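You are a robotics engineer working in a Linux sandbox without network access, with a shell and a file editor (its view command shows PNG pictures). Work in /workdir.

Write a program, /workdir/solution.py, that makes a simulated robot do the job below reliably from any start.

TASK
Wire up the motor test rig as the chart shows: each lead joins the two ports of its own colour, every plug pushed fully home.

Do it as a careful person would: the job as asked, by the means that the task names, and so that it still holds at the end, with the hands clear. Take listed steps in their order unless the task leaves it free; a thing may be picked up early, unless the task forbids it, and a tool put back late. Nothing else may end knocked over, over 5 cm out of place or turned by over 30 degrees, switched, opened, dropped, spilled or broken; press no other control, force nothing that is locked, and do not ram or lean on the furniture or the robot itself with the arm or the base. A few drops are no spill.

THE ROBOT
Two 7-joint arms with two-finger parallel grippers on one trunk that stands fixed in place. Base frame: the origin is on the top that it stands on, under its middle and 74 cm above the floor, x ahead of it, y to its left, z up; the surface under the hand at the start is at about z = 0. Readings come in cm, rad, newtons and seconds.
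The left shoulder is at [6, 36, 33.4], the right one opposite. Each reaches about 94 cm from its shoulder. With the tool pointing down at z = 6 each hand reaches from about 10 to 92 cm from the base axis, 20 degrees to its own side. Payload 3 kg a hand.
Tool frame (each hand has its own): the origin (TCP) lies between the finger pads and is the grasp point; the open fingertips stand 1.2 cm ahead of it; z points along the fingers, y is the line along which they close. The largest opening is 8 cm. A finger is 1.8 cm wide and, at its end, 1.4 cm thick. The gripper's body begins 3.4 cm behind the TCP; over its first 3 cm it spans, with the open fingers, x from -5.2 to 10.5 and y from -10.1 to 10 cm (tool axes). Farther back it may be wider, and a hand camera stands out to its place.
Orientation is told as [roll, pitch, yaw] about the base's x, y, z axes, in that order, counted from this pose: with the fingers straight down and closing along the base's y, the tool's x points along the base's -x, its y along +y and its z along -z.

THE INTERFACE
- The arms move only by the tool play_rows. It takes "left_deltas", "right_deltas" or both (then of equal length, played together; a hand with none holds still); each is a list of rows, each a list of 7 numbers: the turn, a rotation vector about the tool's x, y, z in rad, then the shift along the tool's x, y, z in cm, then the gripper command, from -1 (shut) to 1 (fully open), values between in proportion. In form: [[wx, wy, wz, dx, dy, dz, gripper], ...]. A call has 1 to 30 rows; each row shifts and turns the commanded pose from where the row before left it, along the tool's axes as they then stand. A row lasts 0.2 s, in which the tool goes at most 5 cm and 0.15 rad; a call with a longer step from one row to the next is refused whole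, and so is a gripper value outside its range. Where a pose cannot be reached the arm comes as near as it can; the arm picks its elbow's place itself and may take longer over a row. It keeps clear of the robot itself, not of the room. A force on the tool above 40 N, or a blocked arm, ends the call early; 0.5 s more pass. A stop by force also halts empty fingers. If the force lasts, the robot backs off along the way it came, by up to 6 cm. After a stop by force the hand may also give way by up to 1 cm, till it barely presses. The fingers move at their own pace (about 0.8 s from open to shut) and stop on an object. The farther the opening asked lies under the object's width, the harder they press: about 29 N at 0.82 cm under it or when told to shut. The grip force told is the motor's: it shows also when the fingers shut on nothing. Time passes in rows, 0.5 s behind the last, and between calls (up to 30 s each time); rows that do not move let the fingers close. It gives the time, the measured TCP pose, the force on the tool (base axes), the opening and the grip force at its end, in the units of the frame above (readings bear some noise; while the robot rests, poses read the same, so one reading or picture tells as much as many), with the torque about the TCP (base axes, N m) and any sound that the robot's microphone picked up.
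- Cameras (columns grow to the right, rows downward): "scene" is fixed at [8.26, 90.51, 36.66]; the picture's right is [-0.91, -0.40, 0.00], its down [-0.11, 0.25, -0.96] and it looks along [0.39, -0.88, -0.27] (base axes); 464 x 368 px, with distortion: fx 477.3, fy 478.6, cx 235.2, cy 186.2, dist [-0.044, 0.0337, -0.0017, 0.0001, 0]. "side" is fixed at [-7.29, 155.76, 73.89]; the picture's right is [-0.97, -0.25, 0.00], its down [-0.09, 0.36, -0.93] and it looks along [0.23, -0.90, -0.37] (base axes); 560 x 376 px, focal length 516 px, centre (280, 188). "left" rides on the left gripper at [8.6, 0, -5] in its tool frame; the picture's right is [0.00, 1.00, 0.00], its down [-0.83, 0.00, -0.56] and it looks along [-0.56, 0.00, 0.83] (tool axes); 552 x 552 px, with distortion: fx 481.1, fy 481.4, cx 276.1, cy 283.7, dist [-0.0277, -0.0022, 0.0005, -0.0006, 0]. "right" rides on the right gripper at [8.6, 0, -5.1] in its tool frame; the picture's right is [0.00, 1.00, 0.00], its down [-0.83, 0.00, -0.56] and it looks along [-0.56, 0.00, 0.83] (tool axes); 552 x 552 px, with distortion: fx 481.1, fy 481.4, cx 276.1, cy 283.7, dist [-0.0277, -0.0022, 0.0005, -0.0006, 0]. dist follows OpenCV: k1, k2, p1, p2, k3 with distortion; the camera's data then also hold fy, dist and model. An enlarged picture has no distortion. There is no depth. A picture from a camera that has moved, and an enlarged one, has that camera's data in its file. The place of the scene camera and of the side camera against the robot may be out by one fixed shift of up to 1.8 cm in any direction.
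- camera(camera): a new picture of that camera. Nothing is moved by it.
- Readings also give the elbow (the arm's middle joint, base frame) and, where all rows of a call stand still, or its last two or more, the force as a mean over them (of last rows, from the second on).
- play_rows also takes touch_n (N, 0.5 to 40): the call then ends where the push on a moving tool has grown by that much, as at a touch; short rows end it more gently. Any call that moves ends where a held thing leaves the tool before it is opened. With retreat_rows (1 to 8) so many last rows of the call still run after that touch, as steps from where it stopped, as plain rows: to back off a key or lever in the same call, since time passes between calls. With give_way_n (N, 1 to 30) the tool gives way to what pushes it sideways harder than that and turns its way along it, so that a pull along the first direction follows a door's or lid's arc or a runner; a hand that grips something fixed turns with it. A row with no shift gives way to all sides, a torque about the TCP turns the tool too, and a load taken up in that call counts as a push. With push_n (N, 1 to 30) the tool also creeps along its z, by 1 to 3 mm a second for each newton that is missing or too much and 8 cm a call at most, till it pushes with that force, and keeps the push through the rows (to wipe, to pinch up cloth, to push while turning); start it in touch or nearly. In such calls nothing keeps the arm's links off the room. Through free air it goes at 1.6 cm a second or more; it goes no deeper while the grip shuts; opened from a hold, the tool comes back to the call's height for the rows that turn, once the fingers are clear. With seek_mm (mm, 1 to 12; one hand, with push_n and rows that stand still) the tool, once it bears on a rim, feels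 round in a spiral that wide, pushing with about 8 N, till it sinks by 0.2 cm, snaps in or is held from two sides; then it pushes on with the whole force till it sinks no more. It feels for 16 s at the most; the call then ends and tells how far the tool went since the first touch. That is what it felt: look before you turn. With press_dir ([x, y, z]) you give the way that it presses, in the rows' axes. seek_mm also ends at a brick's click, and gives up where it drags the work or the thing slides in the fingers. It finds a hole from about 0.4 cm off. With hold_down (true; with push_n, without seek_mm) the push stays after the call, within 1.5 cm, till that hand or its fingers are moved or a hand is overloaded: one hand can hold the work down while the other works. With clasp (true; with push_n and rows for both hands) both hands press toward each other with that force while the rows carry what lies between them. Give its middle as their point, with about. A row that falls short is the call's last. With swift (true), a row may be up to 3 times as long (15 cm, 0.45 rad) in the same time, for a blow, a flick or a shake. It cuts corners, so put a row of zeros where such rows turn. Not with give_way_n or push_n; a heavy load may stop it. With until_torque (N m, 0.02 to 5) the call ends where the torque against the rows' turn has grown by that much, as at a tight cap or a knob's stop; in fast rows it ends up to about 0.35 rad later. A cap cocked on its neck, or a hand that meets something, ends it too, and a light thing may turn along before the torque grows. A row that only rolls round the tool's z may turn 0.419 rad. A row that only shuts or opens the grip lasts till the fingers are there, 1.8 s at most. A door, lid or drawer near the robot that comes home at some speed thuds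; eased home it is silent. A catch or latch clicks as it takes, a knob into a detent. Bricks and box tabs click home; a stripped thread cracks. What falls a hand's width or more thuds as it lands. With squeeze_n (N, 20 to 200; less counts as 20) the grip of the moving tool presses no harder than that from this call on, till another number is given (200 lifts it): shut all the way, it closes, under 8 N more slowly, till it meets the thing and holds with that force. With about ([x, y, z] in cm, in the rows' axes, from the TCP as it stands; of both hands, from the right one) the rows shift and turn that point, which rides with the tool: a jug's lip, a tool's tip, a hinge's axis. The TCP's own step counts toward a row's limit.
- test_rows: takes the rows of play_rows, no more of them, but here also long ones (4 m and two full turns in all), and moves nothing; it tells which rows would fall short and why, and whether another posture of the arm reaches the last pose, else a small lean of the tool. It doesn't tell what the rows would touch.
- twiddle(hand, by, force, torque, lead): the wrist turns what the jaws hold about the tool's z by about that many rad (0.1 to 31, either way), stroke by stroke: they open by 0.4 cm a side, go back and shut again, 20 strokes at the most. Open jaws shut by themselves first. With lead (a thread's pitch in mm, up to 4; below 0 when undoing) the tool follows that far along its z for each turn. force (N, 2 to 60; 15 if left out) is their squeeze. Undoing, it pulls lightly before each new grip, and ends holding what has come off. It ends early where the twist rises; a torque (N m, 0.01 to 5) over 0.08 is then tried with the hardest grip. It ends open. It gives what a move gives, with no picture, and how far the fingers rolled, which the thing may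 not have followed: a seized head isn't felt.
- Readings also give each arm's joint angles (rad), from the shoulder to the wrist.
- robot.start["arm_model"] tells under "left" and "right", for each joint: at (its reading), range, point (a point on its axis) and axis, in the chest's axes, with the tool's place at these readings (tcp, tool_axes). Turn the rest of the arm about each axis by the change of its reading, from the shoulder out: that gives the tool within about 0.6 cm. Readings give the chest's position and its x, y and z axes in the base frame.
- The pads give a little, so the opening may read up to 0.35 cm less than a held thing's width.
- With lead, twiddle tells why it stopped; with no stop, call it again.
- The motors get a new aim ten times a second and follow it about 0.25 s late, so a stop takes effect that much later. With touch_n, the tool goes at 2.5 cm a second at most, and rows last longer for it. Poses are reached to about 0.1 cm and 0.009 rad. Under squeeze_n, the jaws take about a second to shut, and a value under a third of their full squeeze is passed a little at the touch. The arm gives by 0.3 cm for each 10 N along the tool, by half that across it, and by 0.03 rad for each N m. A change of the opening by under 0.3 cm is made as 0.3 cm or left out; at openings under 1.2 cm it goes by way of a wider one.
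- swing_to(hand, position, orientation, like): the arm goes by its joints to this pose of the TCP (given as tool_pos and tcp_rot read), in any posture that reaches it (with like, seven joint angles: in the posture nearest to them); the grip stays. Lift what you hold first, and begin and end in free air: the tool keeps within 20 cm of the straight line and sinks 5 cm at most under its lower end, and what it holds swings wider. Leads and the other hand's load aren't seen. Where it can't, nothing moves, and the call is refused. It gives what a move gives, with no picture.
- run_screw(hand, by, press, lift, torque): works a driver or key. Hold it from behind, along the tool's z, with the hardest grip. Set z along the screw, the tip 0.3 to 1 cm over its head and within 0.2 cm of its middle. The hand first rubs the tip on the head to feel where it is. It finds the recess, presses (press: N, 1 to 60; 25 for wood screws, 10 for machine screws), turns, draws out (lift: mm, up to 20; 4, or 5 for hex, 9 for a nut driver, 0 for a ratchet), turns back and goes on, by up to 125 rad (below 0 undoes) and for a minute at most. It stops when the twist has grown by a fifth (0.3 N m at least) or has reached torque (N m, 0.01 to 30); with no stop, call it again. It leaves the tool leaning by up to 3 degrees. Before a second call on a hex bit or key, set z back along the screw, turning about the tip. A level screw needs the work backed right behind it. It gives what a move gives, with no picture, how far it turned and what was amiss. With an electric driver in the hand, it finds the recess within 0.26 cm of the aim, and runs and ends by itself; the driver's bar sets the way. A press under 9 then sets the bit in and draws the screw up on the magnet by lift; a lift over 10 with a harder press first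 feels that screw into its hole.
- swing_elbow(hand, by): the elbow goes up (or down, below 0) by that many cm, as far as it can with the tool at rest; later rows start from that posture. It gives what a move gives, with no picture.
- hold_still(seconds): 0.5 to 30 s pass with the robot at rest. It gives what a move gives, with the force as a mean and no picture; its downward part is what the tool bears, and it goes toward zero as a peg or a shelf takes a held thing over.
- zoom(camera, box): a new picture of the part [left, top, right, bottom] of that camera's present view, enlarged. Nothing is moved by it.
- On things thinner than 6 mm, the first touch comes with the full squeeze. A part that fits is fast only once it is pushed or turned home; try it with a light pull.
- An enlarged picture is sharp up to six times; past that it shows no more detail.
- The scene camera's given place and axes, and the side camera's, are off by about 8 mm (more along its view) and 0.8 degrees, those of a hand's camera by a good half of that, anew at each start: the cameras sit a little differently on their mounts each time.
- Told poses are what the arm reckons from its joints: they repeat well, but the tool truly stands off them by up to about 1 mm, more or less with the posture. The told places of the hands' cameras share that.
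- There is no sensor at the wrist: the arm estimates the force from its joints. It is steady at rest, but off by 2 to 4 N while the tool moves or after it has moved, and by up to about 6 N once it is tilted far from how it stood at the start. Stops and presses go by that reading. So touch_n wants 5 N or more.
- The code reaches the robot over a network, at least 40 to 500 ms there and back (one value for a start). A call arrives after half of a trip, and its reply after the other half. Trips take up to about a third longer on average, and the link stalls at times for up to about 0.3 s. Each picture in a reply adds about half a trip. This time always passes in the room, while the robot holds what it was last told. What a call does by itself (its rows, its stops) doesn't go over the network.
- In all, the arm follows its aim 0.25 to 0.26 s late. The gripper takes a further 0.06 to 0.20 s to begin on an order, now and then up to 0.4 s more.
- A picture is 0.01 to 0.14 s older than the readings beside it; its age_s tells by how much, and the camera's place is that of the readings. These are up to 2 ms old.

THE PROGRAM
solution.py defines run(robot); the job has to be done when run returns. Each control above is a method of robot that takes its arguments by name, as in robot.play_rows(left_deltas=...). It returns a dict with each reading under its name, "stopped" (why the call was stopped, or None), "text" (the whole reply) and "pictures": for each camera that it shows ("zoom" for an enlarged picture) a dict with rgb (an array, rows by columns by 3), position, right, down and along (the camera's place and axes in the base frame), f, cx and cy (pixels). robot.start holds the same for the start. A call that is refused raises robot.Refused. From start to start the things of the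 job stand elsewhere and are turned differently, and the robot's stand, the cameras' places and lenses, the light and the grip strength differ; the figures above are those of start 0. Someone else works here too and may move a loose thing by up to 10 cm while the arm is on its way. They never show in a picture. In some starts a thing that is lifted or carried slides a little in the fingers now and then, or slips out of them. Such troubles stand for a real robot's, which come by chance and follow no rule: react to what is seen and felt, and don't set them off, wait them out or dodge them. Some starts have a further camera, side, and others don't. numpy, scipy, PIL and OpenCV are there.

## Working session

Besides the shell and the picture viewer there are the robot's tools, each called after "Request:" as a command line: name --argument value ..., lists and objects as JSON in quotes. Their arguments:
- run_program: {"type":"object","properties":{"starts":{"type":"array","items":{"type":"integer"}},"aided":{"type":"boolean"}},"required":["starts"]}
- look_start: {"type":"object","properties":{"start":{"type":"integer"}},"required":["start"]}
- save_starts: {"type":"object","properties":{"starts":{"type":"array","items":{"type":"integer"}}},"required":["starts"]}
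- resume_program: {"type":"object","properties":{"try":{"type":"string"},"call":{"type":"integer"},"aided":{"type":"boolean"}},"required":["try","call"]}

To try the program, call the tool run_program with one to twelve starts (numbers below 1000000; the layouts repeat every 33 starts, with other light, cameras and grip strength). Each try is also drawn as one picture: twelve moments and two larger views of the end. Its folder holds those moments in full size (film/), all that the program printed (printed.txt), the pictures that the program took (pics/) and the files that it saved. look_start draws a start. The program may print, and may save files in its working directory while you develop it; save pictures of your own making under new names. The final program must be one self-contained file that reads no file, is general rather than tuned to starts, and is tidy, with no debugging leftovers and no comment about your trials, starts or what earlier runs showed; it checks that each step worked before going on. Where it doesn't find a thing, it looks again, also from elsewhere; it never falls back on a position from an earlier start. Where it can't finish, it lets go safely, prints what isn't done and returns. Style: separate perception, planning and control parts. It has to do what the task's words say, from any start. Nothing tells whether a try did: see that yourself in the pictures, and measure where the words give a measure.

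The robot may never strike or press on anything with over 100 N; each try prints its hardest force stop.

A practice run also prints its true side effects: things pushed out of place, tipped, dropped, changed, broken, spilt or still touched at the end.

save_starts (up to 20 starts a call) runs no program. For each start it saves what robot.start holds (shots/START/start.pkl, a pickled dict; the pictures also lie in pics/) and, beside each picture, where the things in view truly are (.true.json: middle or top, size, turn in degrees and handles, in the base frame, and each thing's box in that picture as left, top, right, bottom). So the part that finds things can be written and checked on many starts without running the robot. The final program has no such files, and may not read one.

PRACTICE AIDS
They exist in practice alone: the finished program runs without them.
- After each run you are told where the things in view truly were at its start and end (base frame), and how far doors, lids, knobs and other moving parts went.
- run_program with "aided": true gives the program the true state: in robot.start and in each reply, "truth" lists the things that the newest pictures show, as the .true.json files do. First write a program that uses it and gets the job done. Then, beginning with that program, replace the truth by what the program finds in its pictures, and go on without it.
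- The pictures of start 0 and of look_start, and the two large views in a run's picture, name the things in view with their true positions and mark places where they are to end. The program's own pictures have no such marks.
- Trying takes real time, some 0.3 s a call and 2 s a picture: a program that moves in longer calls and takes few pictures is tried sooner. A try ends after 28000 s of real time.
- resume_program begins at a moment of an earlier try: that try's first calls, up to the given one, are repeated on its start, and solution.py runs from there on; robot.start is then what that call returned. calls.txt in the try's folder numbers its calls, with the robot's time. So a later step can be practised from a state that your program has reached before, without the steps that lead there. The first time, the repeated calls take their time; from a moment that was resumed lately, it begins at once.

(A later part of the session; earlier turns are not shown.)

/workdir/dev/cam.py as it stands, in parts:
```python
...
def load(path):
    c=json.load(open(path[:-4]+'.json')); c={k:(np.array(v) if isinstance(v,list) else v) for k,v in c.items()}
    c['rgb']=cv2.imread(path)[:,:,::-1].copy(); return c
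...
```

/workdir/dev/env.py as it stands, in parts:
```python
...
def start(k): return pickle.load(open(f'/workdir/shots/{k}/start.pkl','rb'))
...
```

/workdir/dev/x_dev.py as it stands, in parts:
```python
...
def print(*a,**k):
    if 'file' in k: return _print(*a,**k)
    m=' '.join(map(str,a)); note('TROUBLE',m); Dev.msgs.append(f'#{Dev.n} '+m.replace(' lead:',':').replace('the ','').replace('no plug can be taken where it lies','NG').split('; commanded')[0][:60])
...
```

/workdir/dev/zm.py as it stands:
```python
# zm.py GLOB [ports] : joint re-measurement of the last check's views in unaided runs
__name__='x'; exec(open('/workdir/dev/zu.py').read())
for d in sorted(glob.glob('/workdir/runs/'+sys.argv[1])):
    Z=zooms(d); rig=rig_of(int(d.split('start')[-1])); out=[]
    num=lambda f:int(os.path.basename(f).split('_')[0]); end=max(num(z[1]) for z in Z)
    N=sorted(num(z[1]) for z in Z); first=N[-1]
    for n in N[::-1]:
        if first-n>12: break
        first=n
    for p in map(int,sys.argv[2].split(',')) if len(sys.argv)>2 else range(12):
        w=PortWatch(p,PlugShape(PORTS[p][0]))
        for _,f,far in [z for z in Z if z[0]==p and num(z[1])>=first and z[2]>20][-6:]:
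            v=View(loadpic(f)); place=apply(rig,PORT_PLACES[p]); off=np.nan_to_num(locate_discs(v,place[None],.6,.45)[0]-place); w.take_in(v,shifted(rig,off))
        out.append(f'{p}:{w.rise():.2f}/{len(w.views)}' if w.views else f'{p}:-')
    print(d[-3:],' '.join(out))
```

Request:
run_program --starts '[231,234,237,241,243,246,249,251,255,258,261]'

```text
start 231: the program ran to its end; ended at 1376 s after 854 calls; force stops 1, the hardest at 40 N; side effects: none; picture: runs/104_start231/film.png
truly, at the start (base frame, cm): red lead middle [49.9, 33.1, 0.3]; red plug middle [45.2, 26.7, 0.6], turned 162.0 degrees; red plug middle [49.3, 25.2, 0.6], turned 162.0 degrees; black lead middle [37.0, 29.1, 0.3]; black plug middle [32.7, 22.3, 0.6], turned 165.0 degrees; black plug middle [37.0, 21.1, 0.6], turned 166.0 degrees; blue lead middle [42.1, -22.8, 0.3]; blue plug middle [39.4, -15.3, 0.6], turned -174.0 degrees; blue plug middle [43.7, -15.0, 0.6], turned -174.0 degrees; yellow lead middle [35.1, -25.2, 0.3]; yellow plug middle [30.8, -18.5, 0.6], turned -162.0 degrees; yellow plug middle [35.0, -17.2, 0.6], turned -162.0 degrees; orange lead middle [27.0, -19.9, 0.3]; orange plug middle [20.6, -15.2, 0.6], turned -140.0 degrees; orange plug middle [24.0, -12.4, 0.6], turned -140.0 degrees; white lead middle [23.7, 34.5, 0.3]
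truly, at the end (base frame, cm): red lead middle [32.5, 9.2, 9.8]; red plug middle [36.2, 6.9, 3.7], turned -42.0 degrees; red plug middle [29.2, 13.1, 4.0], turned 119.0 degrees; black lead middle [34.6, 10.7, 8.6]; black plug middle [39.8, 6.9, 3.7], turned 14.0 degrees; black plug middle [29.2, 15.5, 4.0], turned 13.0 degrees; blue lead middle [43.7, -1.1, 8.5]; blue plug middle [40.5, -5.6, 3.7], turned -93.0 degrees; blue plug middle [40.5, 0.3, 3.7], turned 136.0 degrees; yellow lead middle [40.6, -2.9, 8.6]; yellow plug middle [37.7, 0.3, 3.7], turned -118.0 degrees; yellow plug middle [37.7, -5.6, 3.7], turned 136.0 degrees; orange lead middle [35.8, -1.8, 10.6]; orange plug middle [34.9, -5.6, 3.7], turned 0.0 degrees; orange plug middle [34.9, 0.3, 3.7], turned -164.0 degrees; white lead middle [30.6, 1.4, 6.1]
yellow lead: no plug can be taken where it lies
All leads are wired.

start 234: the program ran to its end; ended at 2234 s after 1180 calls; force stops 1, the hardest at 40 N; side effects: none; picture: runs/104_start234/film.png
truly, at the start (base frame, cm): red lead middle [41.1, 31.3, 0.3]; red plug middle [39.1, 23.6, 0.6], turned -176.0 degrees; red plug middle [43.5, 23.8, 0.6], turned -176.0 degrees; black lead middle [33.2, 30.3, 0.3]; black plug middle [31.4, 22.5, 0.6], turned -175.0 degrees; black plug middle [35.8, 22.8, 0.6], turned -174.0 degrees; blue lead middle [41.5, -28.4, 0.3]; blue plug middle [39.9, -20.6, 0.6], turned 178.0 degrees; blue plug middle [44.3, -20.9, 0.6], turned 177.0 degrees; yellow lead middle [33.5, -26.2, 0.3]; yellow plug middle [31.2, -18.6, 0.6], turned -177.0 degrees; yellow plug middle [35.6, -18.5, 0.6], turned -177.0 degrees; orange lead middle [20.8, -21.4, 0.3]; orange plug middle [21.1, -13.4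, 0.6], turned 163.0 degrees; orange plug middle [25.3, -14.8, 0.6], turned 163.0 degrees; white lead middle [25.7, 34.6, 0.3]
truly, at the end (base frame, cm): red lead middle [31.0, 8.2, 7.2]; red plug middle [29.2, 13.1, 4.0], turned -89.0 degrees; red plug middle [36.2, 6.9, 3.7], turned -32.0 degrees; black lead middle [36.5, 12.6, 6.9]; black plug middle [39.8, 6.9, 3.7], turned 5.0 degrees; black plug middle [29.2, 15.5, 4.0], turned 121.0 degrees; blue lead middle [44.2, -1.9, 8.0]; blue plug middle [40.5, -5.6, 3.7], turned -92.0 degrees; blue plug middle [40.5, 0.3, 3.7], turned 135.0 degrees; yellow lead middle [41.0, -1.6, 8.2]; yellow plug middle [37.7, -5.6, 3.7], turned -91.0 degrees; yellow plug middle [37.7, 0.3, 3.7], turned 91.0 degrees; orange lead middle [34.8, -0.8, 4.9]; orange plug middle [34.9, -5.6, 3.7], turned 45.0 degrees; orange plug middle [34.9, 0.3, 3.7], turned 176.0 degrees; white lead middle [27.7, 6.2, 6.7]
orange lead: the plug does not look home
orange lead: a plug stands 0.25 cm high
red lead: no plug can be taken where it lies
orange lead: a plug stands 0.23 cm high
red lead: no plug can be taken where it lies
orange lead: a plug stands 0.22 cm high
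orange lead: something is in the fingers' way
black lead: the plug does not look home
orange lead: a plug stands 0.25 cm high
orange lead: the plug does not look home
orange lead: a plug stands 0.30 cm high
white lead: a plug stands 0.07 cm high
All leads are wired.

start 237: the program ran to its end; ended at 1936 s after 1032 calls; force stops 0; side effects: none; picture: runs/104_start237/film.png
truly, at the start (base frame, cm): red lead middle [39.9, 30.4, 0.3]; red plug middle [34.0, 25.1, 0.6], turned 150.0 degrees; red plug middle [37.8, 22.8, 0.6], turned 150.0 degrees; black lead middle [21.2, 28.3, 0.3]; black plug middle [21.3, 20.3, 0.6], turned -162.0 degrees; black plug middle [25.5, 21.5, 0.6], turned -161.0 degrees; blue lead middle [31.5, -24.9, 0.3]; blue plug middle [28.8, -17.3, 0.6], turned -174.0 degrees; blue plug middle [33.2, -17.1, 0.6], turned -175.0 degrees; yellow lead middle [23.3, -22.3, 0.3]; yellow plug middle [19.9, -15.1, 0.6], turned -169.0 degrees; yellow plug middle [24.3, -14.4, 0.6], turned -169.0 degrees; orange lead middle [6.9, -20.8, 0.3]; orange plug middle [2.9, -13.9, 0.6], turned -164.0 degrees; orange plug middle [7.2, -12.8, 0.6], turned -164.0 degrees; white lead middle [4.4, 17.3, 0.3]
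truly, at the end (base frame, cm): red lead middle [23.3, 8.1, 8.4]; red plug middle [19.2, 13.1, 4.0], turned 103.0 degrees; red plug middle [26.2, 6.9, 3.7], turned 135.0 degrees; black lead middle [23.4, 8.8, 8.0]; black plug middle [29.8, 6.9, 3.7], turned 117.0 degrees; black plug middle [19.2, 15.5, 4.0], turned -1.0 degrees; blue lead middle [34.0, -2.0, 8.5]; blue plug middle [30.5, -5.6, 3.7], turned -91.0 degrees; blue plug middle [30.5, 0.3, 3.7], turned 77.0 degrees; yellow lead middle [27.4, -2.7, 6.9]; yellow plug middle [27.7, -5.6, 3.7], turned 45.0 degrees; yellow plug middle [27.7, 0.3, 3.7], turned 60.0 degrees; orange lead middle [27.8, -1.8, 8.4]; orange plug middle [24.9, 0.3, 3.7], turned -119.0 degrees; orange plug middle [24.9, -5.6, 3.7], turned -45.0 degrees; white lead middle [17.6, 2.0, 8.8]
orange lead: no plug can be taken where it lies
white lead: no plug can be taken where it lies
white lead: no plug can be taken where it lies
All leads are wired.

start 241: the program ran to its end; ended at 1404 s after 874 calls; force stops 0; side effects: none; picture: runs/104_start241/film.png
truly, at the start (base frame, cm): red lead middle [38.2, 34.6, 0.3]; red plug middle [40.5, 27.0, 0.6], turned -144.0 degrees; red plug middle [44.2, 29.4, 0.6], turned -145.0 degrees; black lead middle [19.1, 22.2, 0.3]; black plug middle [19.7, 14.2, 0.6], turned -158.0 degrees; black plug middle [23.8, 15.7, 0.6], turned -158.0 degrees; blue lead middle [42.5, -26.6, 0.3]; blue plug middle [45.1, -19.0, 0.6], turned 179.0 degrees; yellow lead middle [34.0, -24.4, 0.3]; yellow plug middle [30.5, -17.3, 0.6], turned -168.0 degrees; orange lead middle [13.9, -19.7, 0.3]; orange plug middle [14.5, -11.8, 0.6], turned 162.0 degrees; orange plug middle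 [18.6, -13.3, 0.6], turned 162.0 degrees; white lead middle [35.2, 27.8, 0.3]; white plug middle [34.7, 20.1, 0.6], turned -151.0 degrees; white plug middle [39.0, 21.0, 0.6], turned -146.0 degrees
truly, at the end (base frame, cm): red lead middle [31.6, 11.6, 7.8]; red plug middle [29.2, 13.1, 4.0], turned 165.0 degrees; red plug middle [36.2, 6.9, 3.7], turned 75.0 degrees; black lead middle [33.9, 12.0, 10.1]; black plug middle [29.2, 15.5, 4.0], turned 138.0 degrees; black plug middle [39.8, 6.9, 3.7], turned 72.0 degrees; blue lead middle [44.2, -2.4, 7.2]; blue plug middle [40.5, -5.6, 3.7], turned -92.0 degrees; blue plug middle [40.5, 0.3, 3.7], turned 67.0 degrees; yellow lead middle [40.9, -1.1, 7.2]; yellow plug middle [37.7, -5.6, 3.7], turned -93.0 degrees; yellow plug middle [37.7, 0.3, 3.7], turned 134.0 degrees; orange lead middle [37.5, -3.6, 9.4]; orange plug middle [34.9, 0.3, 3.7], turned 180.0 degrees; orange plug middle [34.9, -5.6, 3.7], turned 62.0 degrees; white lead middle [30.1, 2.6, 9.6]
white lead: the right arm was stopped (stopped (right hand): the arm was blocked; the commanded pose is now the measured one)
All leads are wired.

start 243: the program ran to its end; ended at 1502 s after 857 calls; force stops 1, the hardest at 40 N; side effects: none; picture: runs/104_start243/film.png
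truly, at the start (base frame, cm): red lead middle [41.2, 33.6, 0.3]; red plug middle [40.0, 25.7, 0.6], turned -171.0 degrees; red plug middle [44.3, 26.3, 0.6], turned -171.0 degrees; black lead middle [35.8, 28.8, 0.3]; black plug middle [31.4, 22.1, 0.6], turned 165.0 degrees; black plug middle [35.6, 20.8, 0.6], turned 165.0 degrees; blue lead middle [40.9, -24.8, 0.3]; blue plug middle [39.2, -16.9, 0.6], turned 179.0 degrees; blue plug middle [43.6, -17.2, 0.6], turned 178.0 degrees; yellow lead middle [32.5, -26.0, 0.3]; yellow plug middle [31.3, -18.1, 0.6], turned 175.0 degrees; yellow plug middle [35.6, -18.6, 0.6], turned 175.0 degrees; orange lead middle [19.7, -16.9, 0.3]; orange plug middle [19.5, -9.0, 0.6], turned 167.0 degrees; orange plug middle [23.7, -10.1, 0.6], turned 167.0 degrees; white lead middle [14.8, 18.1, 0.3]
truly, at the end (base frame, cm): red lead middle [33.7, 8.7, 6.7]; red plug middle [29.2, 13.1, 4.0], turned -76.0 degrees; red plug middle [36.2, 6.9, 3.7], turned 151.0 degrees; black lead middle [34.2, 12.9, 7.7]; black plug middle [29.2, 15.5, 4.0], turned 165.0 degrees; black plug middle [39.7, 6.9, 3.7], turned -121.0 degrees; blue lead middle [44.1, -1.9, 7.7]; blue plug middle [40.5, -5.6, 3.7], turned -33.0 degrees; blue plug middle [40.5, 0.3, 3.7], turned 135.0 degrees; yellow lead middle [40.8, -2.6, 9.5]; yellow plug middle [37.7, -5.6, 3.7], turned -91.0 degrees; yellow plug middle [37.7, 0.3, 3.7], turned 103.0 degrees; orange lead middle [32.1, -3.4, 8.2]; orange plug middle [34.9, -5.6, 3.7], turned 1.0 degrees; orange plug middle [34.9, 0.3, 3.7], turned 30.0 degrees; white lead middle [30.8, 6.3, 6.3]
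blue lead: no plug can be taken where it lies
All leads are wired.

start 246: the program ran to its end; ended at 1886 s after 1248 calls; force stops 1, the hardest at 46 N; side effects: none; picture: runs/104_start246/film.png
truly, at the start (base frame, cm): red lead middle [43.8, 28.8, 0.3]; red plug middle [41.6, 21.1, 0.6], turned -177.0 degrees; red plug middle [46.0, 21.1, 0.6], turned -177.0 degrees; black lead middle [20.4, 23.0, 0.3]; black plug middle [20.0, 15.1, 0.6], turned -165.0 degrees; black plug middle [24.2, 16.1, 0.6], turned -166.0 degrees; blue lead middle [45.7, -24.6, 0.3]; blue plug middle [42.5, -17.3, 0.6], turned -170.0 degrees; blue plug middle [46.9, -16.7, 0.6], turned -171.0 degrees; yellow lead middle [38.4, -26.4, 0.3]; yellow plug middle [32.9, -20.7, 0.6], turned -150.0 degrees; yellow plug middle [36.8, -18.6, 0.6], turned -150.0 degrees; orange lead middle [23.3, -23.7, 0.3]; orange plug middle [19.4, -16.8, 0.6], turned -165.0 degrees; orange plug middle [23.7, -15.7, 0.6], turned -165.0 degrees; white lead middle [20.1, 31.4, 0.3]
truly, at the end (base frame, cm): red lead middle [32.3, 9.2, 9.2]; red plug middle [29.2, 13.1, 4.0], turned -59.0 degrees; red plug middle [36.2, 6.9, 3.7], turned -164.0 degrees; black lead middle [35.3, 13.0, 9.9]; black plug middle [29.2, 15.5, 4.0], turned 120.0 degrees; black plug middle [39.8, 6.9, 3.7], turned 150.0 degrees; blue lead middle [40.5, -1.3, 5.3]; blue plug middle [40.5, -5.6, 3.7], turned 13.0 degrees; blue plug middle [40.5, 0.3, 3.7], turned 91.0 degrees; yellow lead middle [38.2, -1.2, 7.3]; yellow plug middle [37.7, -5.6, 3.7], turned 44.0 degrees; yellow plug middle [37.7, 0.3, 3.7], turned 105.0 degrees; orange lead middle [36.4, -1.4, 9.6]; orange plug middle [34.9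, -5.6, 3.7], turned -1.0 degrees; orange plug middle [34.9, 0.3, 3.7], turned 166.0 degrees; white lead middle [31.9, 1.1, 6.8]
blue lead: no plug can be taken where it lies
blue lead: the right hand did not get there (stopped in row 1 (right hand): the force on the tool passed its limit at 46 N (the readings are from after the stop); the commanded pose is now the measured one)
blue lead: the grasp missed
blue lead: something is in the fingers' way
blue lead: no plug can be taken where it lies
red lead: no plug can be taken where it lies
black lead: the left arm was stopped (stopped in row 6 (left hand): the arm was blocked (arm near the robot's body); the commanded pose is now the measured one)
blue lead: the plug does not look home
All leads are wired.

start 249: the program ran to its end; ended at 1591 s after 977 calls; force stops 1, the hardest at 40 N; side effects: none; picture: runs/104_start249/film.png
truly, at the start (base frame, cm): red lead middle [40.5, 31.5, 0.3]; red plug middle [40.5, 23.5, 0.6], turned -162.0 degrees; red plug middle [44.7, 24.7, 0.6], turned -162.0 degrees; black lead middle [31.5, 30.3, 0.3]; black plug middle [31.8, 22.3, 0.6], turned -160.0 degrees; black plug middle [36.0, 23.7, 0.6], turned -159.0 degrees; blue lead middle [42.5, -22.5, 0.3]; blue plug middle [40.7, -14.7, 0.6], turned 179.0 degrees; blue plug middle [45.1, -14.9, 0.6], turned 178.0 degrees; yellow lead middle [34.3, -27.9, 0.3]; yellow plug middle [31.0, -20.6, 0.6], turned -170.0 degrees; yellow plug middle [35.4, -20.0, 0.6], turned -170.0 degrees; orange lead middle [19.5, -26.5, 0.3]; orange plug middle [17.1, -18.9, 0.6], turned -177.0 degrees; orange plug middle [21.5, -18.8, 0.6], turned -177.0 degrees; white lead middle [23.2, 20.1, 0.3]
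truly, at the end (base frame, cm): red lead middle [33.4, 9.7, 5.9]; red plug middle [29.2, 13.1, 4.0], turned -91.0 degrees; red plug middle [36.2, 6.9, 3.7], turned 150.0 degrees; black lead middle [35.2, 12.3, 9.7]; black plug middle [39.8, 6.9, 3.7], turned 60.0 degrees; black plug middle [29.2, 15.5, 4.0], turned 133.0 degrees; blue lead middle [43.6, -1.0, 7.2]; blue plug middle [40.5, -5.6, 3.7], turned -47.0 degrees; blue plug middle [40.5, 0.3, 3.7], turned 135.0 degrees; yellow lead middle [39.5, -4.3, 9.7]; yellow plug middle [37.7, 0.3, 3.7], turned -178.0 degrees; yellow plug middle [37.7, -5.6, 3.7], turned 91.0 degrees; orange lead middle [37.2, -4.4, 9.4]; orange plug middle [34.9, 0.3, 3.7], turned 165.0 degrees; orange plug middle [34.9, -5.6, 3.7], turned 90.0 degrees; white lead middle [30.3, 6.4, 8.6]
yellow lead: the left hand did not get there (stopped in row 15 (left hand): the held thing left the tool; the commanded pose is now the measured one)
red lead: the plug does not look home
red lead: a plug stands 0.24 cm high
red lead: the plug does not look home
black lead: the plug does not look home
red lead: a plug stands 0.09 cm high
All leads are wired.

start 251: the program ran to its end; ended at 1308 s after 815 calls; force stops 0; side effects: none; picture: runs/104_start251/film.png
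truly, at the start (base frame, cm): red lead middle [36.6, 33.6, 0.3]; red plug middle [35.7, 25.7, 0.6], turned -168.0 degrees; red plug middle [40.1, 26.4, 0.6], turned -168.0 degrees; black lead middle [29.5, 32.1, 0.3]; black plug middle [27.0, 24.5, 0.6], turned 179.0 degrees; black plug middle [31.4, 24.3, 0.6], turned 180.0 degrees; blue lead middle [39.1, -28.6, 0.3]; blue plug middle [35.6, -21.4, 0.6], turned -168.0 degrees; blue plug middle [40.0, -20.6, 0.6], turned -169.0 degrees; yellow lead middle [26.9, -27.9, 0.3]; yellow plug middle [27.4, -20.0, 0.6], turned 162.0 degrees; yellow plug middle [31.5, -21.4, 0.6], turned 162.0 degrees; orange plug middle [13.5, -11.8, 0.6], turned 162.0 degrees; white lead middle [19.3, 32.7, 0.3]; white plug middle [19.1, 25.0, 0.6], turned -114.0 degrees; white plug middle [23.3, 26.1, 0.6], turned -148.0 degrees
truly, at the end (base frame, cm): red lead middle [28.9, 8.5, 8.9]; red plug middle [24.2, 13.1, 4.0], turned -89.0 degrees; red plug middle [31.2, 6.9, 3.7], turned 46.0 degrees; black lead middle [28.7, 10.2, 7.0]; black plug middle [34.8, 6.9, 3.7], turned 32.0 degrees; black plug middle [24.2, 15.5, 4.0], turned 0.0 degrees; blue lead middle [38.5, -3.0, 9.2]; blue plug middle [35.5, 0.3, 3.7], turned -134.0 degrees; blue plug middle [35.5, -5.6, 3.7], turned 135.0 degrees; yellow lead middle [35.8, -1.2, 8.0]; yellow plug middle [32.7, -5.6, 3.7], turned -89.0 degrees; yellow plug middle [32.7, 0.3, 3.7], turned 58.0 degrees; orange lead middle [30.9, -0.4, 5.6]; orange plug middle [29.9, 0.3, 3.7], turned -33.0 degrees; orange plug middle [29.9, -5.6, 3.7], turned 48.0 degrees; white lead middle [24.5, 1.6, 9.6]
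All leads are wired.

start 255: the program ran to its end; ended at 1432 s after 856 calls; force stops 1, the hardest at 40 N; side effects: none; picture: runs/104_start255/film.png
truly, at the start (base frame, cm): red lead middle [47.4, 33.0, 0.3]; red plug middle [42.1, 27.2, 0.6], turned 66.0 degrees; red plug middle [46.1, 25.2, 0.6], turned 155.0 degrees; black lead middle [41.1, 28.3, 0.3]; black plug middle [35.7, 22.4, 0.6], turned 155.0 degrees; black plug middle [39.6, 20.4, 0.6], turned 156.0 degrees; blue lead middle [44.7, -24.3, 0.3]; blue plug middle [40.2, -17.7, 0.6], turned -159.0 degrees; blue plug middle [44.3, -16.3, 0.6], turned -160.0 degrees; yellow lead middle [30.4, -25.0, 0.3]; yellow plug middle [30.1, -17.0, 0.6], turned 168.0 degrees; yellow plug middle [34.4, -18.0, 0.6], turned 168.0 degrees; orange lead middle [11.3, -18.2, 0.3]; orange plug middle [11.6, -10.2, 0.6], turned 164.0 degrees; orange plug middle [15.8, -11.6, 0.6], turned 164.0 degrees; white lead middle [20.8, 30.9, 0.3]
truly, at the end (base frame, cm): red lead middle [35.2, 11.6, 6.5]; red plug middle [29.2, 13.1, 4.0], turned -91.0 degrees; red plug middle [36.2, 6.9, 3.7], turned 60.0 degrees; black lead middle [35.0, 13.0, 6.6]; black plug middle [29.2, 15.5, 4.0], turned 151.0 degrees; black plug middle [39.8, 6.9, 3.7], turned 107.0 degrees; blue lead middle [43.6, -2.4, 9.6]; blue plug middle [40.5, -5.6, 3.7], turned -90.0 degrees; blue plug middle [40.5, 0.3, 3.7], turned 120.0 degrees; yellow lead middle [39.9, -2.4, 9.3]; yellow plug middle [37.7, 0.3, 3.7], turned 179.0 degrees; yellow plug middle [37.7, -5.6, 3.7], turned 47.0 degrees; orange lead middle [37.8, -4.3, 7.9]; orange plug middle [34.9, 0.3, 3.7], turned -180.0 degrees; orange plug middle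 [34.9, -5.6, 3.7], turned 75.0 degrees; white lead middle [28.4, 0.5, 7.9]
All leads are wired.

start 258: the program ran to its end; ended at 2113 s after 1271 calls; force stops 0; side effects: none; picture: runs/104_start258/film.png
truly, at the start (base frame, cm): red lead middle [39.4, 31.8, 0.3]; red plug middle [40.6, 23.9, 0.6], turned -149.0 degrees; red plug middle [44.6, 25.9, 0.6], turned -157.0 degrees; black lead middle [37.2, 33.8, 0.4]; black plug middle [31.6, 28.0, 0.6], turned -39.0 degrees; black plug middle [35.6, 26.0, 0.6], turned -3.0 degrees; blue lead middle [39.2, -23.3, 0.5]; blue plug middle [39.4, -15.6, 0.6], turned 161.0 degrees; blue plug middle [43.7, -16.4, 0.6], turned 161.0 degrees; yellow lead middle [34.4, -27.2, 0.4]; yellow plug middle [30.6, -20.1, 0.6], turned -160.0 degrees; yellow plug middle [34.1, -19.6, 0.6], turned 112.0 degrees; orange lead middle [24.4, -10.4, 0.5]; orange plug middle [18.7, -4.9, 0.6], turned -145.0 degrees; orange plug middle [22.5, -2.7, 0.6], turned -147.0 degrees; white lead middle [21.9, 22.2, 0.3]
truly, at the end (base frame, cm): red lead middle [33.0, 9.5, 10.9]; red plug middle [29.2, 13.1, 4.0], turned -86.0 degrees; red plug middle [36.2, 6.9, 3.7], turned 75.0 degrees; black lead middle [34.0, 10.4, 9.8]; black plug middle [39.8, 6.9, 3.7], turned -135.0 degrees; black plug middle [29.2, 15.5, 4.0], turned 14.0 degrees; blue lead middle [41.4, -3.8, 6.0]; blue plug middle [40.5, -5.6, 3.7], turned -46.0 degrees; blue plug middle [40.5, 0.3, 3.7], turned 135.0 degrees; yellow lead middle [39.1, -0.9, 7.1]; yellow plug middle [37.7, 0.3, 3.7], turned 112.0 degrees; yellow plug middle [37.7, -5.6, 3.7], turned -136.0 degrees; orange lead middle [38.2, -2.5, 4.6]; orange plug middle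 [34.9, -5.6, 3.7], turned -73.0 degrees; orange plug middle [34.9, 0.3, 3.7], turned 92.0 degrees; white lead middle [29.8, 1.0, 8.9]
yellow lead: the grasp missed
yellow lead: no plug can be taken where it lies
yellow lead: no plug can be taken where it lies
yellow lead: no plug can be taken where it lies
yellow lead: a plug is out of its port again
yellow lead: no loose plug was found
red lead: no plug can be taken where it lies
All leads are wired.

start 261: the program ran to its end; ended at 1436 s after 875 calls; force stops 0; side effects: none; picture: runs/104_start261/film.png
truly, at the start (base frame, cm): red lead middle [45.9, 28.4, 0.3]; red plug middle [41.0, 22.2, 0.6], turned 160.0 degrees; red plug middle [45.0, 20.5, 0.6], turned 160.0 degrees; black lead middle [32.3, 32.5, 0.3]; black plug middle [31.7, 24.5, 0.6], turned -167.0 degrees; black plug middle [36.0, 25.5, 0.6], turned -166.0 degrees; blue lead middle [42.7, -23.9, 0.3]; blue plug middle [39.5, -16.6, 0.6], turned -170.0 degrees; blue plug middle [43.8, -16.0, 0.6], turned -171.0 degrees; yellow lead middle [34.3, -23.5, 0.3]; yellow plug middle [31.4, -16.1, 0.6], turned -173.0 degrees; yellow plug middle [35.8, -15.7, 0.6], turned -173.0 degrees; orange lead middle [21.2, -24.2, 0.3]; orange plug middle [20.4, -16.3, 0.6], turned 172.0 degrees; orange plug middle [24.7, -17.0, 0.6], turned 172.0 degrees; white lead middle [23.3, 19.4, 0.3]
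truly, at the end (base frame, cm): red lead middle [32.8, 8.2, 6.3]; red plug middle [29.2, 13.1, 4.0], turned -91.0 degrees; red plug middle [36.2, 6.9, 3.7], turned 138.0 degrees; black lead middle [33.1, 9.6, 8.8]; black plug middle [39.8, 6.9, 3.7], turned 102.0 degrees; black plug middle [29.2, 15.5, 4.0], turned 0.0 degrees; blue lead middle [43.8, -2.0, 9.5]; blue plug middle [40.5, -5.6, 3.7], turned -91.0 degrees; blue plug middle [40.5, 0.3, 3.7], turned 135.0 degrees; yellow lead middle [38.8, 0.5, 5.7]; yellow plug middle [37.7, -5.6, 3.7], turned -45.0 degrees; yellow plug middle [37.7, 0.3, 3.7], turned 135.0 degrees; orange lead middle [38.1, -1.6, 8.8]; orange plug middle [34.9, 0.3, 3.7], turned -46.0 degrees; orange plug middle [34.9, -5.6, 3.7], turned 44.0 degrees; white lead middle [31.2, 5.8, 6.2]
white lead: the grasp missed
black lead: the plug does not look home
All leads are wired.
```

```bash
cd /workdir; python3 dev/zu.py '104*' 8,9 2 8 2>&1 | tail -3; timeout 200 python3 dev/zm.py '104*' 8,9 2>&1 | cut -c1-200 | tail -12; cmp solution.py runs/104_start231/solution.py && echo same
```

```text
231 8:-0.01/6 9:0.03/3
234 8:0.00/3 9:0.01/6
237 8:0.03/6 9:-0.03/2
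241 8:0.03/6 9:0.01/6
243 8:0.06/3 9:0.00/2
246 8:0.00/3 9:0.02/6
249 8:0.01/4 9:-0.01/3
251 8:-0.00/6 9:-0.01/2
255 8:0.02/6 9:-0.03/6
258 8:0.03/4 9:-0.01/5
261 8:0.04/5 9:0.05/3
same
```

View /workdir/dev/a.png

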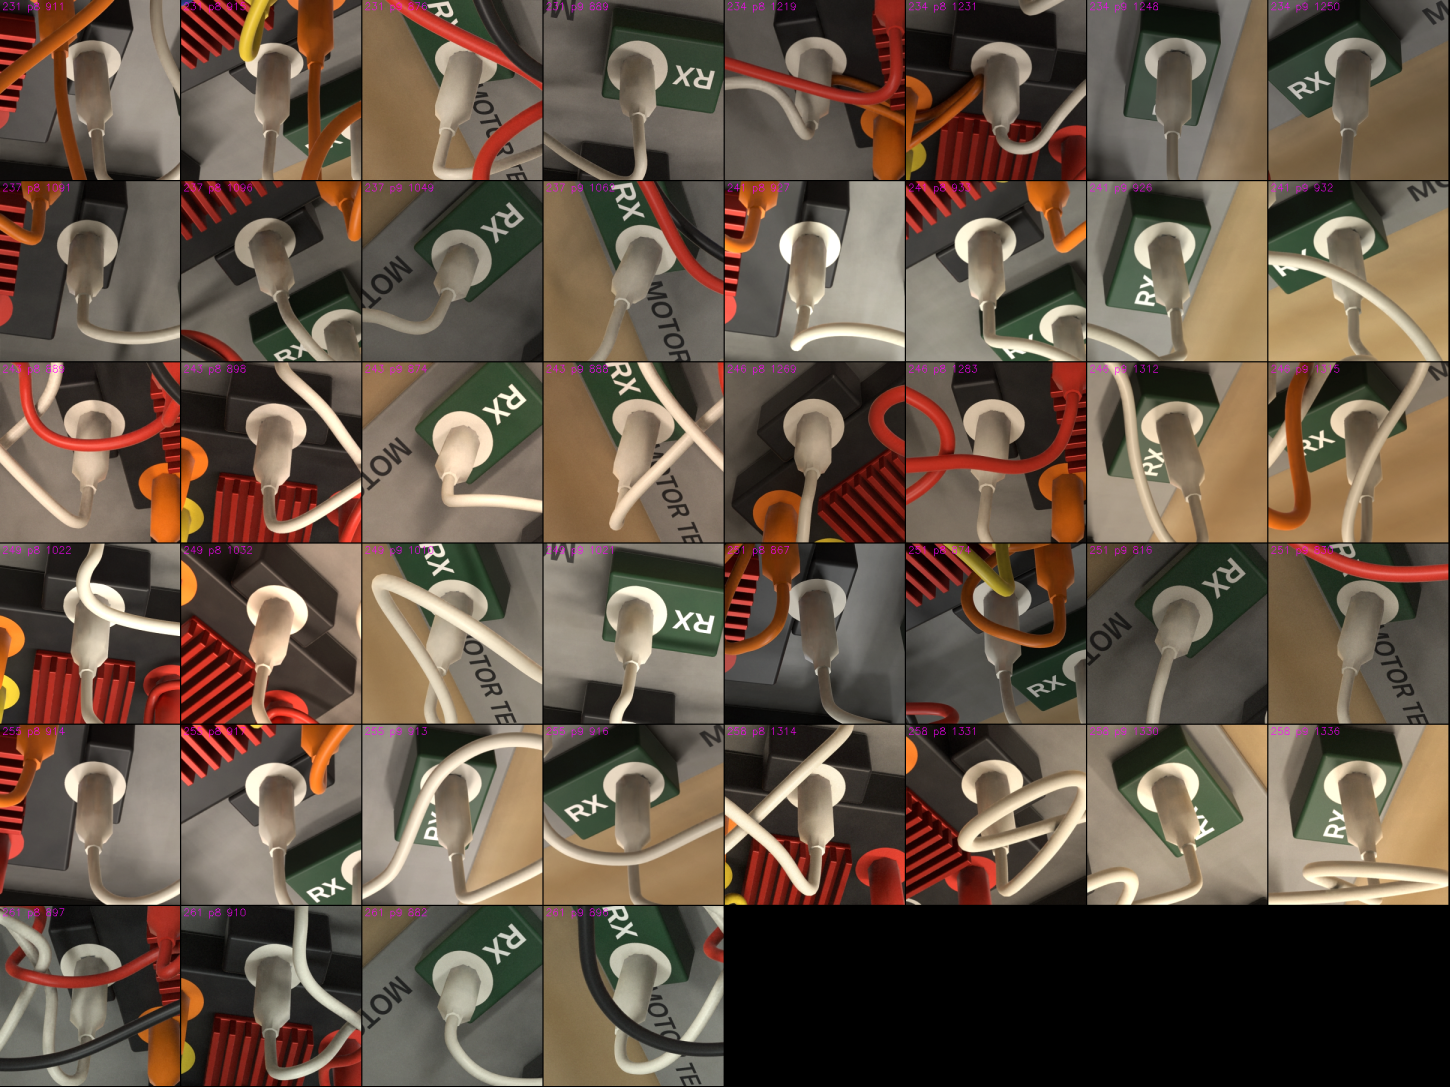

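```bash
cd /workdir; python3 dev/zu.py '104*234' 9 6 3 2>&1 | tail -3; python3 - <<'EOF'
import glob,json,os,numpy as np
np.set_printoptions(precision=1,suppress=True)
d='/workdir/runs/104_start241'
C=[l.split() for l in open(d+'/calls.txt')]
P=sorted(glob.glob(d+'/pics/*.json'),key=lambda p:int(os.path.basename(p).split('_')[0]))
P=[p for p in P if int(os.path.basename(p).split('_')[0])>0]
pc=[c for c in C if c[3] in('zoom','camera')]
print(len(P),len(pc))
m={c[0]:p for c,p in zip(pc,P)}; last=0; out=[]
for c in C:
    t=float(c[1])
    if 640<t<1080:
        if c[0] in m:
            j=json.load(open(m[c[0]])); out.append(f"\n{c[0]}@{t:.0f} {os.path.basename(m[c[0]])[:-5]} {np.array(j['position'])}:")
        else: out.append(f"{c[3][0]}{t-last:.1f}")
    last=t
print(' '.join(out)[:6000])
EOF
```

```text
204 204
s2.2 s1.6 p1.3 s2.4 s1.7 
381@649 428_left [39.1 21.  33.9]: 
382@650 429_zoom [39.1 21.  34. ]: 
383@650 430_zoom [39.1 21.  34. ]: s2.4 s2.2 s1.7 
387@656 434_zoom [53.2 24.5 22.1]: p3.8 s2.2 s2.2 
391@665 438_zoom [37.8 26.8 12.1]: p1.5 p1.7 p1.0 p4.2 s3.2 s2.2 p1.2 s2.5 s2.5 
401@685 449_zoom [35.  23.4 37.8]: p1.5 p1.7 p1.2 p1.2 p2.6 s2.2 s2.2 s2.0 
410@700 458_zoom [34.  27.8 35.5]: s3.3 s2.5 p5.0 p1.0 
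415@712 464_zoom [32.1 -4.7 17.2]: p0.9 
417@713 466_zoom [32.  -4.7 14.7]: p0.8 
419@714 468_zoom [32.1 -4.7 12.2]: p2.0 s0.9 p0.8 
423@717 472_zoom [32.1 -4.8 12.5]: p1.6 p2.9 p1.2 p2.9 p0.9 p1.8 p1.8 p1.8 p1.8 p1.8 p1.8 p2.2 p2.1 p2.2 p1.5 p1.2 
440@747 489_zoom [31.  -5.3 11.2]: p1.1 p1.2 p2.2 p2.8 p2.3 p1.1 p1.3 p6.4 p1.2 s2.5 p1.4 s2.3 s2.3 
454@775 504_left [16.2  7.3 33.9]: 
455@776 505_zoom [16.2  7.3 33.9]: s2.6 s2.2 s2.2 s1.6 
460@784 510_zoom [23.4 -3.6 22.1]: s4.5 s1.7 p1.0 s2.7 
465@794 516_zoom [27.3 11.5 12.3]: p1.3 p1.8 p1.1 p2.0 s2.8 p1.1 s2.6 s2.0 s1.6 
475@811 526_zoom [32.2 12.1 24.7]: p1.4 p1.9 p1.2 p1.4 p2.9 s1.5 s0.8 s1.2 s3.6 p1.2 p2.1 p1.2 p1.1 p1.6 s1.7 s1.5 p1.0 s2.8 p1.4 p1.8 p1.0 p1.2 p1.2 p2.2 p6.5 p1.0 s2.3 s1.7 p1.0 s2.3 s1.6 
507@866 559_zoom [23.  12.9 28. ]: 
508@866 560_zoom [23.  12.9 28. ]: 
509@867 561_zoom [23.1 12.9 28. ]: 
510@867 562_zoom [23.1 12.9 28. ]: 
511@867 563_zoom [23.1 12.9 28. ]: 
512@867 564_zoom [23.1 12.9 28. ]: 
513@867 565_zoom [23.1 12.9 28. ]: 
514@868 566_zoom [23.1 12.9 28. ]: 
515@868 567_zoom [23.1 12.9 28. ]: 
516@868 568_zoom [23.1 12.9 28. ]: 
517@868 569_zoom [23.1 12.9 28. ]: 
518@868 570_zoom [23.1 12.9 28. ]: s2.6 s1.3 
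521@872 573_zoom [32.7 33.1 33.4]: 
522@872 574_zoom [32.7 33.1 33.4]: s1.6 p1.0 s2.4 s2.3 
527@880 580_right [19.2 -1.4 33.9]: 
528@880 581_zoom [19.3 -1.5 33.9]: s2.6 s2.5 s2.2 s1.1 
533@889 586_zoom [25.1 12.1 22. ]: s4.4 s1.2 p1.2 s2.3 s2.4 s1.6 
540@902 593_zoom [10.   2.7 11.1]: p1.4 p1.8 p1.2 p2.2 s3.1 s2.5 p1.3 s2.3 s1.7 
550@920 603_zoom [29.4 -3.5 26. ]: p1.4 p1.8 p1.2 p0.9 p2.6 s2.3 
557@930 611_zoom [26.8  0.3 24.4]: s2.5 s2.3 s2.1 s1.2 p1.0 
563@939 617_zoom [39.8  9.2 18.2]: p0.9 
565@940 619_zoom [39.7  9.1 15.8]: p0.9 
567@941 621_zoom [39.7  9.1 13.4]: p2.3 s0.9 p0.8 
571@945 625_zoom [39.2  9.8 13.3]: p1.6 p2.5 p1.2 p2.9 p2.2 p2.1 p2.2 p1.5 p1.2 
581@963 635_zoom [39.3  9.9 12.1]: p1.1 p1.2 p2.2 p6.5 p1.4 s2.2 s1.4 p1.4 s2.3 s1.7 
592@984 647_left [40.5 27.3 33.9]: 
593@985 648_zoom [40.5 27.3 34. ]: 
594@985 649_zoom [40.5 27.3 34. ]: s2.5 s2.4 s1.1 
598@991 653_zoom [52.9 34.9 22. ]: p2.6 s2.5 
601@996 656_zoom [36.5 33.2 11.2]: p1.4 p1.9 p1.2 p4.2 s3.0 s1.3 p1.0 s2.7 s1.4 s0.9 s1.2 
613@1017 668_zoom [35.3 23.6 36.8]: p1.3 p1.8 p1.2 p1.1 p2.6 s1.6 s2.3 
621@1028 677_zoom [39.9 26.2 35.2]: s2.5 s1.8 p5.0 p1.1 
626@1039 682_zoom [33.7  5.2 13.4]: 
627@1039 683_zoom [33.7  5.2 13.5]: p1.4 p8.4 p2.2 p2.2 p2.2 p1.5 p1.2 
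635@1058 691_zoom [33.9  4.8 11.5]: p1.1 p1.2 p2.2 p6.5 p1.0 s2.2 p1.3 s2.3 s1.7 
645@1078 701_left [31.4 24.9 33.9]: 
646@1079 702_zoom [31.4 24.9 33.9]:
```

View /workdir/dev/a.png

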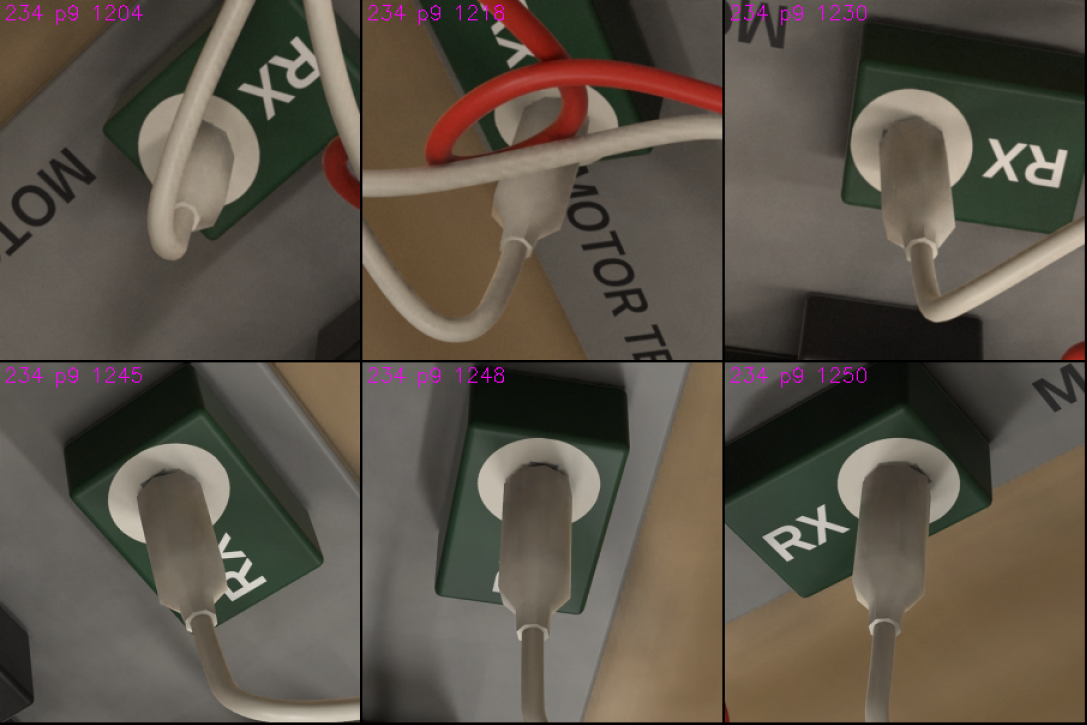

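View /workdir/runs/104_start241/film.png

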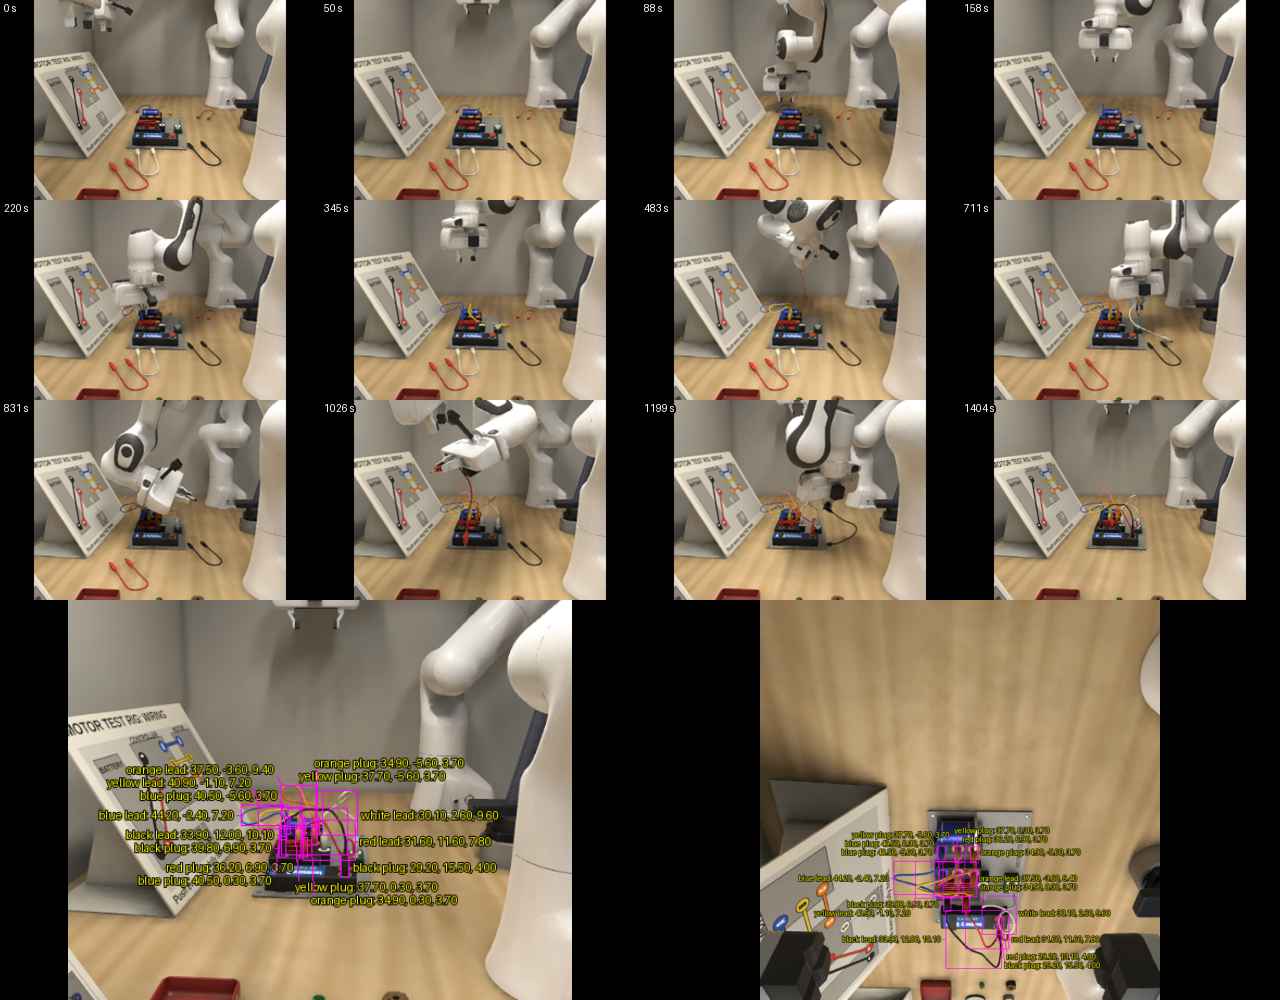

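```bash
cd /workdir; sed -n 474,493p runs/104_start241/calls.txt | tr '\n' ';'; cat > solution.py <<'EOF'
def run(robot):
    print(robot.start["text"][:1500])
    for c in ("scene", "side", "left", "right"):
        try:
            robot.camera(camera=c)
        except Exception as e:
            print(c, str(e)[:60])
EOF
```

```text
474 810.8 s swing_to;475 810.9 s zoom;476 812.3 s play_rows;477 814.2 s play_rows;478 815.4 s play_rows;479 816.8 s play_rows;480 819.7 s play_rows;481 821.2 s swing_to;482 822.0 s swing_to;483 823.2 s swing_to;484 826.8 s swing_to;485 828.0 s play_rows;486 830.1 s play_rows;487 831.3 s play_rows;488 832.4 s play_rows;489 834.0 s play_rows;490 835.7 s swing_to;491 837.2 s swing_to;492 838.2 s play_rows;493 841.0 s swing_to;
```

Request:
resume_program --try "104_start241" --call 484

```text
start 241: the program ran to its end; ended at 827 s after 4 calls; force stops 0; side effects: white lead a is still touched; white lead is still touched; picture: runs/105_start241/film.png
truly, at the start (base frame, cm): red lead middle [38.2, 34.6, 0.3]; red plug middle [40.5, 27.0, 0.6], turned -144.0 degrees; red plug middle [44.2, 29.4, 0.6], turned -145.0 degrees; black lead middle [19.1, 22.2, 0.3]; black plug middle [19.7, 14.2, 0.6], turned -158.0 degrees; black plug middle [23.8, 15.7, 0.6], turned -158.0 degrees; blue lead middle [42.5, -26.6, 0.3]; blue plug middle [45.1, -19.0, 0.6], turned 179.0 degrees; yellow lead middle [34.0, -24.4, 0.3]; yellow plug middle [30.5, -17.3, 0.6], turned -168.0 degrees; orange lead middle [13.9, -19.7, 0.3]; orange plug middle [14.5, -11.8, 0.6], turned 162.0 degrees; orange plug middle [18.6, -13.3, 0.6], turned 162.0 degrees; white lead middle [35.2, 27.8, 0.3]; white plug middle [34.7, 20.1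, 0.6], turned -151.0 degrees; white plug middle [39.0, 21.0, 0.6], turned -146.0 degrees
truly, at the end (base frame, cm): red lead middle [38.2, 34.6, 0.3]; red plug middle [40.5, 27.0, 0.6], turned -144.0 degrees; red plug middle [44.2, 29.4, 0.6], turned -145.0 degrees; black lead middle [18.9, 22.1, 0.3]; black plug middle [19.7, 14.2, 0.6], turned -156.0 degrees; black plug middle [23.8, 15.7, 0.6], turned -157.0 degrees; blue lead middle [44.2, -2.4, 7.2]; blue plug middle [40.5, -5.6, 3.7], turned -92.0 degrees; blue plug middle [40.5, 0.3, 3.7], turned 67.0 degrees; yellow lead middle [40.9, -1.1, 7.2]; yellow plug middle [37.7, -5.6, 3.7], turned -93.0 degrees; yellow plug middle [37.7, 0.3, 3.7], turned 134.0 degrees; orange lead middle [37.5, -3.3, 9.4]; orange plug middle [34.9, 0.3, 3.7], turned 180.0 degrees; orange plug middle [34.9, -5.6, 3.7], turned 61.0 degrees; white lead middle [30.1, 7.6, 10.0]
t: 826.8
left_tool_pos: [24.95, 9.25, 14.07]
left_tcp_rot: [-0.799, 1.033, -0.969]
left_ft_force: [0.1, 0.6, -0.3]
left_moment: [0.16, 0.12, -0.16]
left_grip_width: 1.01
left_grasp_force: 41.6
left_joint angles: [0.51, 0.374, 0.127, 2.3, 0.476, 1.599, -0.134]
left_elbow: [22.2, 25.81, 59.81]
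right_tool_pos: [37.63, -15.7, 38.93]
right_tcp_rot: [-0.335, 0.471, 1.628]
right_ft_force: [-1.5, 1.3, 2.7]
right_moment: [0.1, -0.04, 0.0]
right_grip_width: 3.0
right_grasp_force: 0.0
right_joint angles: [0.929, -0.557, -0.077, 2.506, -0.623, 1.339, -0.651]
right_elbow: [0.71, -44.1, 64.59]
the right forearm leant on something, up to 38 N
chest position: [0.03, 0.0, 33.41]
chest axes: [[1.0, 0.0, 0.0], [0.0, 1.0, 0.0], [0.0, 0.0, 1.0]]
stops so far: 1
stopped (right hand): the arm was blocked; the commanded pose is now the measured one
```

```bash
cd /workdir; cp dev/bak/solution_104.py solution.py; ls -d runs/105*; ls runs/105*/pics | tail; cat runs/105*/printed.txt | cut -c1-250
```

```text
runs/105_start241
537_scene.json
537_scene.png
538_side.json
538_side.png
539_left.json
539_left.png
540_right.json
540_right.png
t: 826.8
left_tool_pos: [24.95, 9.25, 14.07]
left_tcp_rot: [-0.799, 1.033, -0.969]
left_ft_force: [0.1, 0.6, -0.3]
left_moment: [0.16, 0.12, -0.16]
left_grip_width: 1.01
left_grasp_force: 41.6
left_joint angles: [0.51, 0.374, 0.127, 2.3, 0.476, 1.599, -0.134]
left_elbow: [22.2, 25.81, 59.81]
right_tool_pos: [37.63, -15.7, 38.93]
right_tcp_rot: [-0.335, 0.471, 1.628]
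right_ft_force: [-1.5, 1.3, 2.7]
right_moment: [0.1, -0.04, 0.0]
right_grip_width: 3.0
right_grasp_force: 0.0
right_joint angles: [0.929, -0.557, -0.077, 2.506, -0.623, 1.339, -0.651]
right_elbow: [0.71, -44.1, 64.59]
the right forearm leant on something, up to 38 N
chest position: [0.03, 0.0, 33.41]
chest axes: [[1.0, 0.0, 0.0], [0.0, 1.0, 0.0], [0.0, 0.0, 1.0]]
stops so far: 1
stopped (right hand): the arm was blocked; the commanded pose is now the measured one
```

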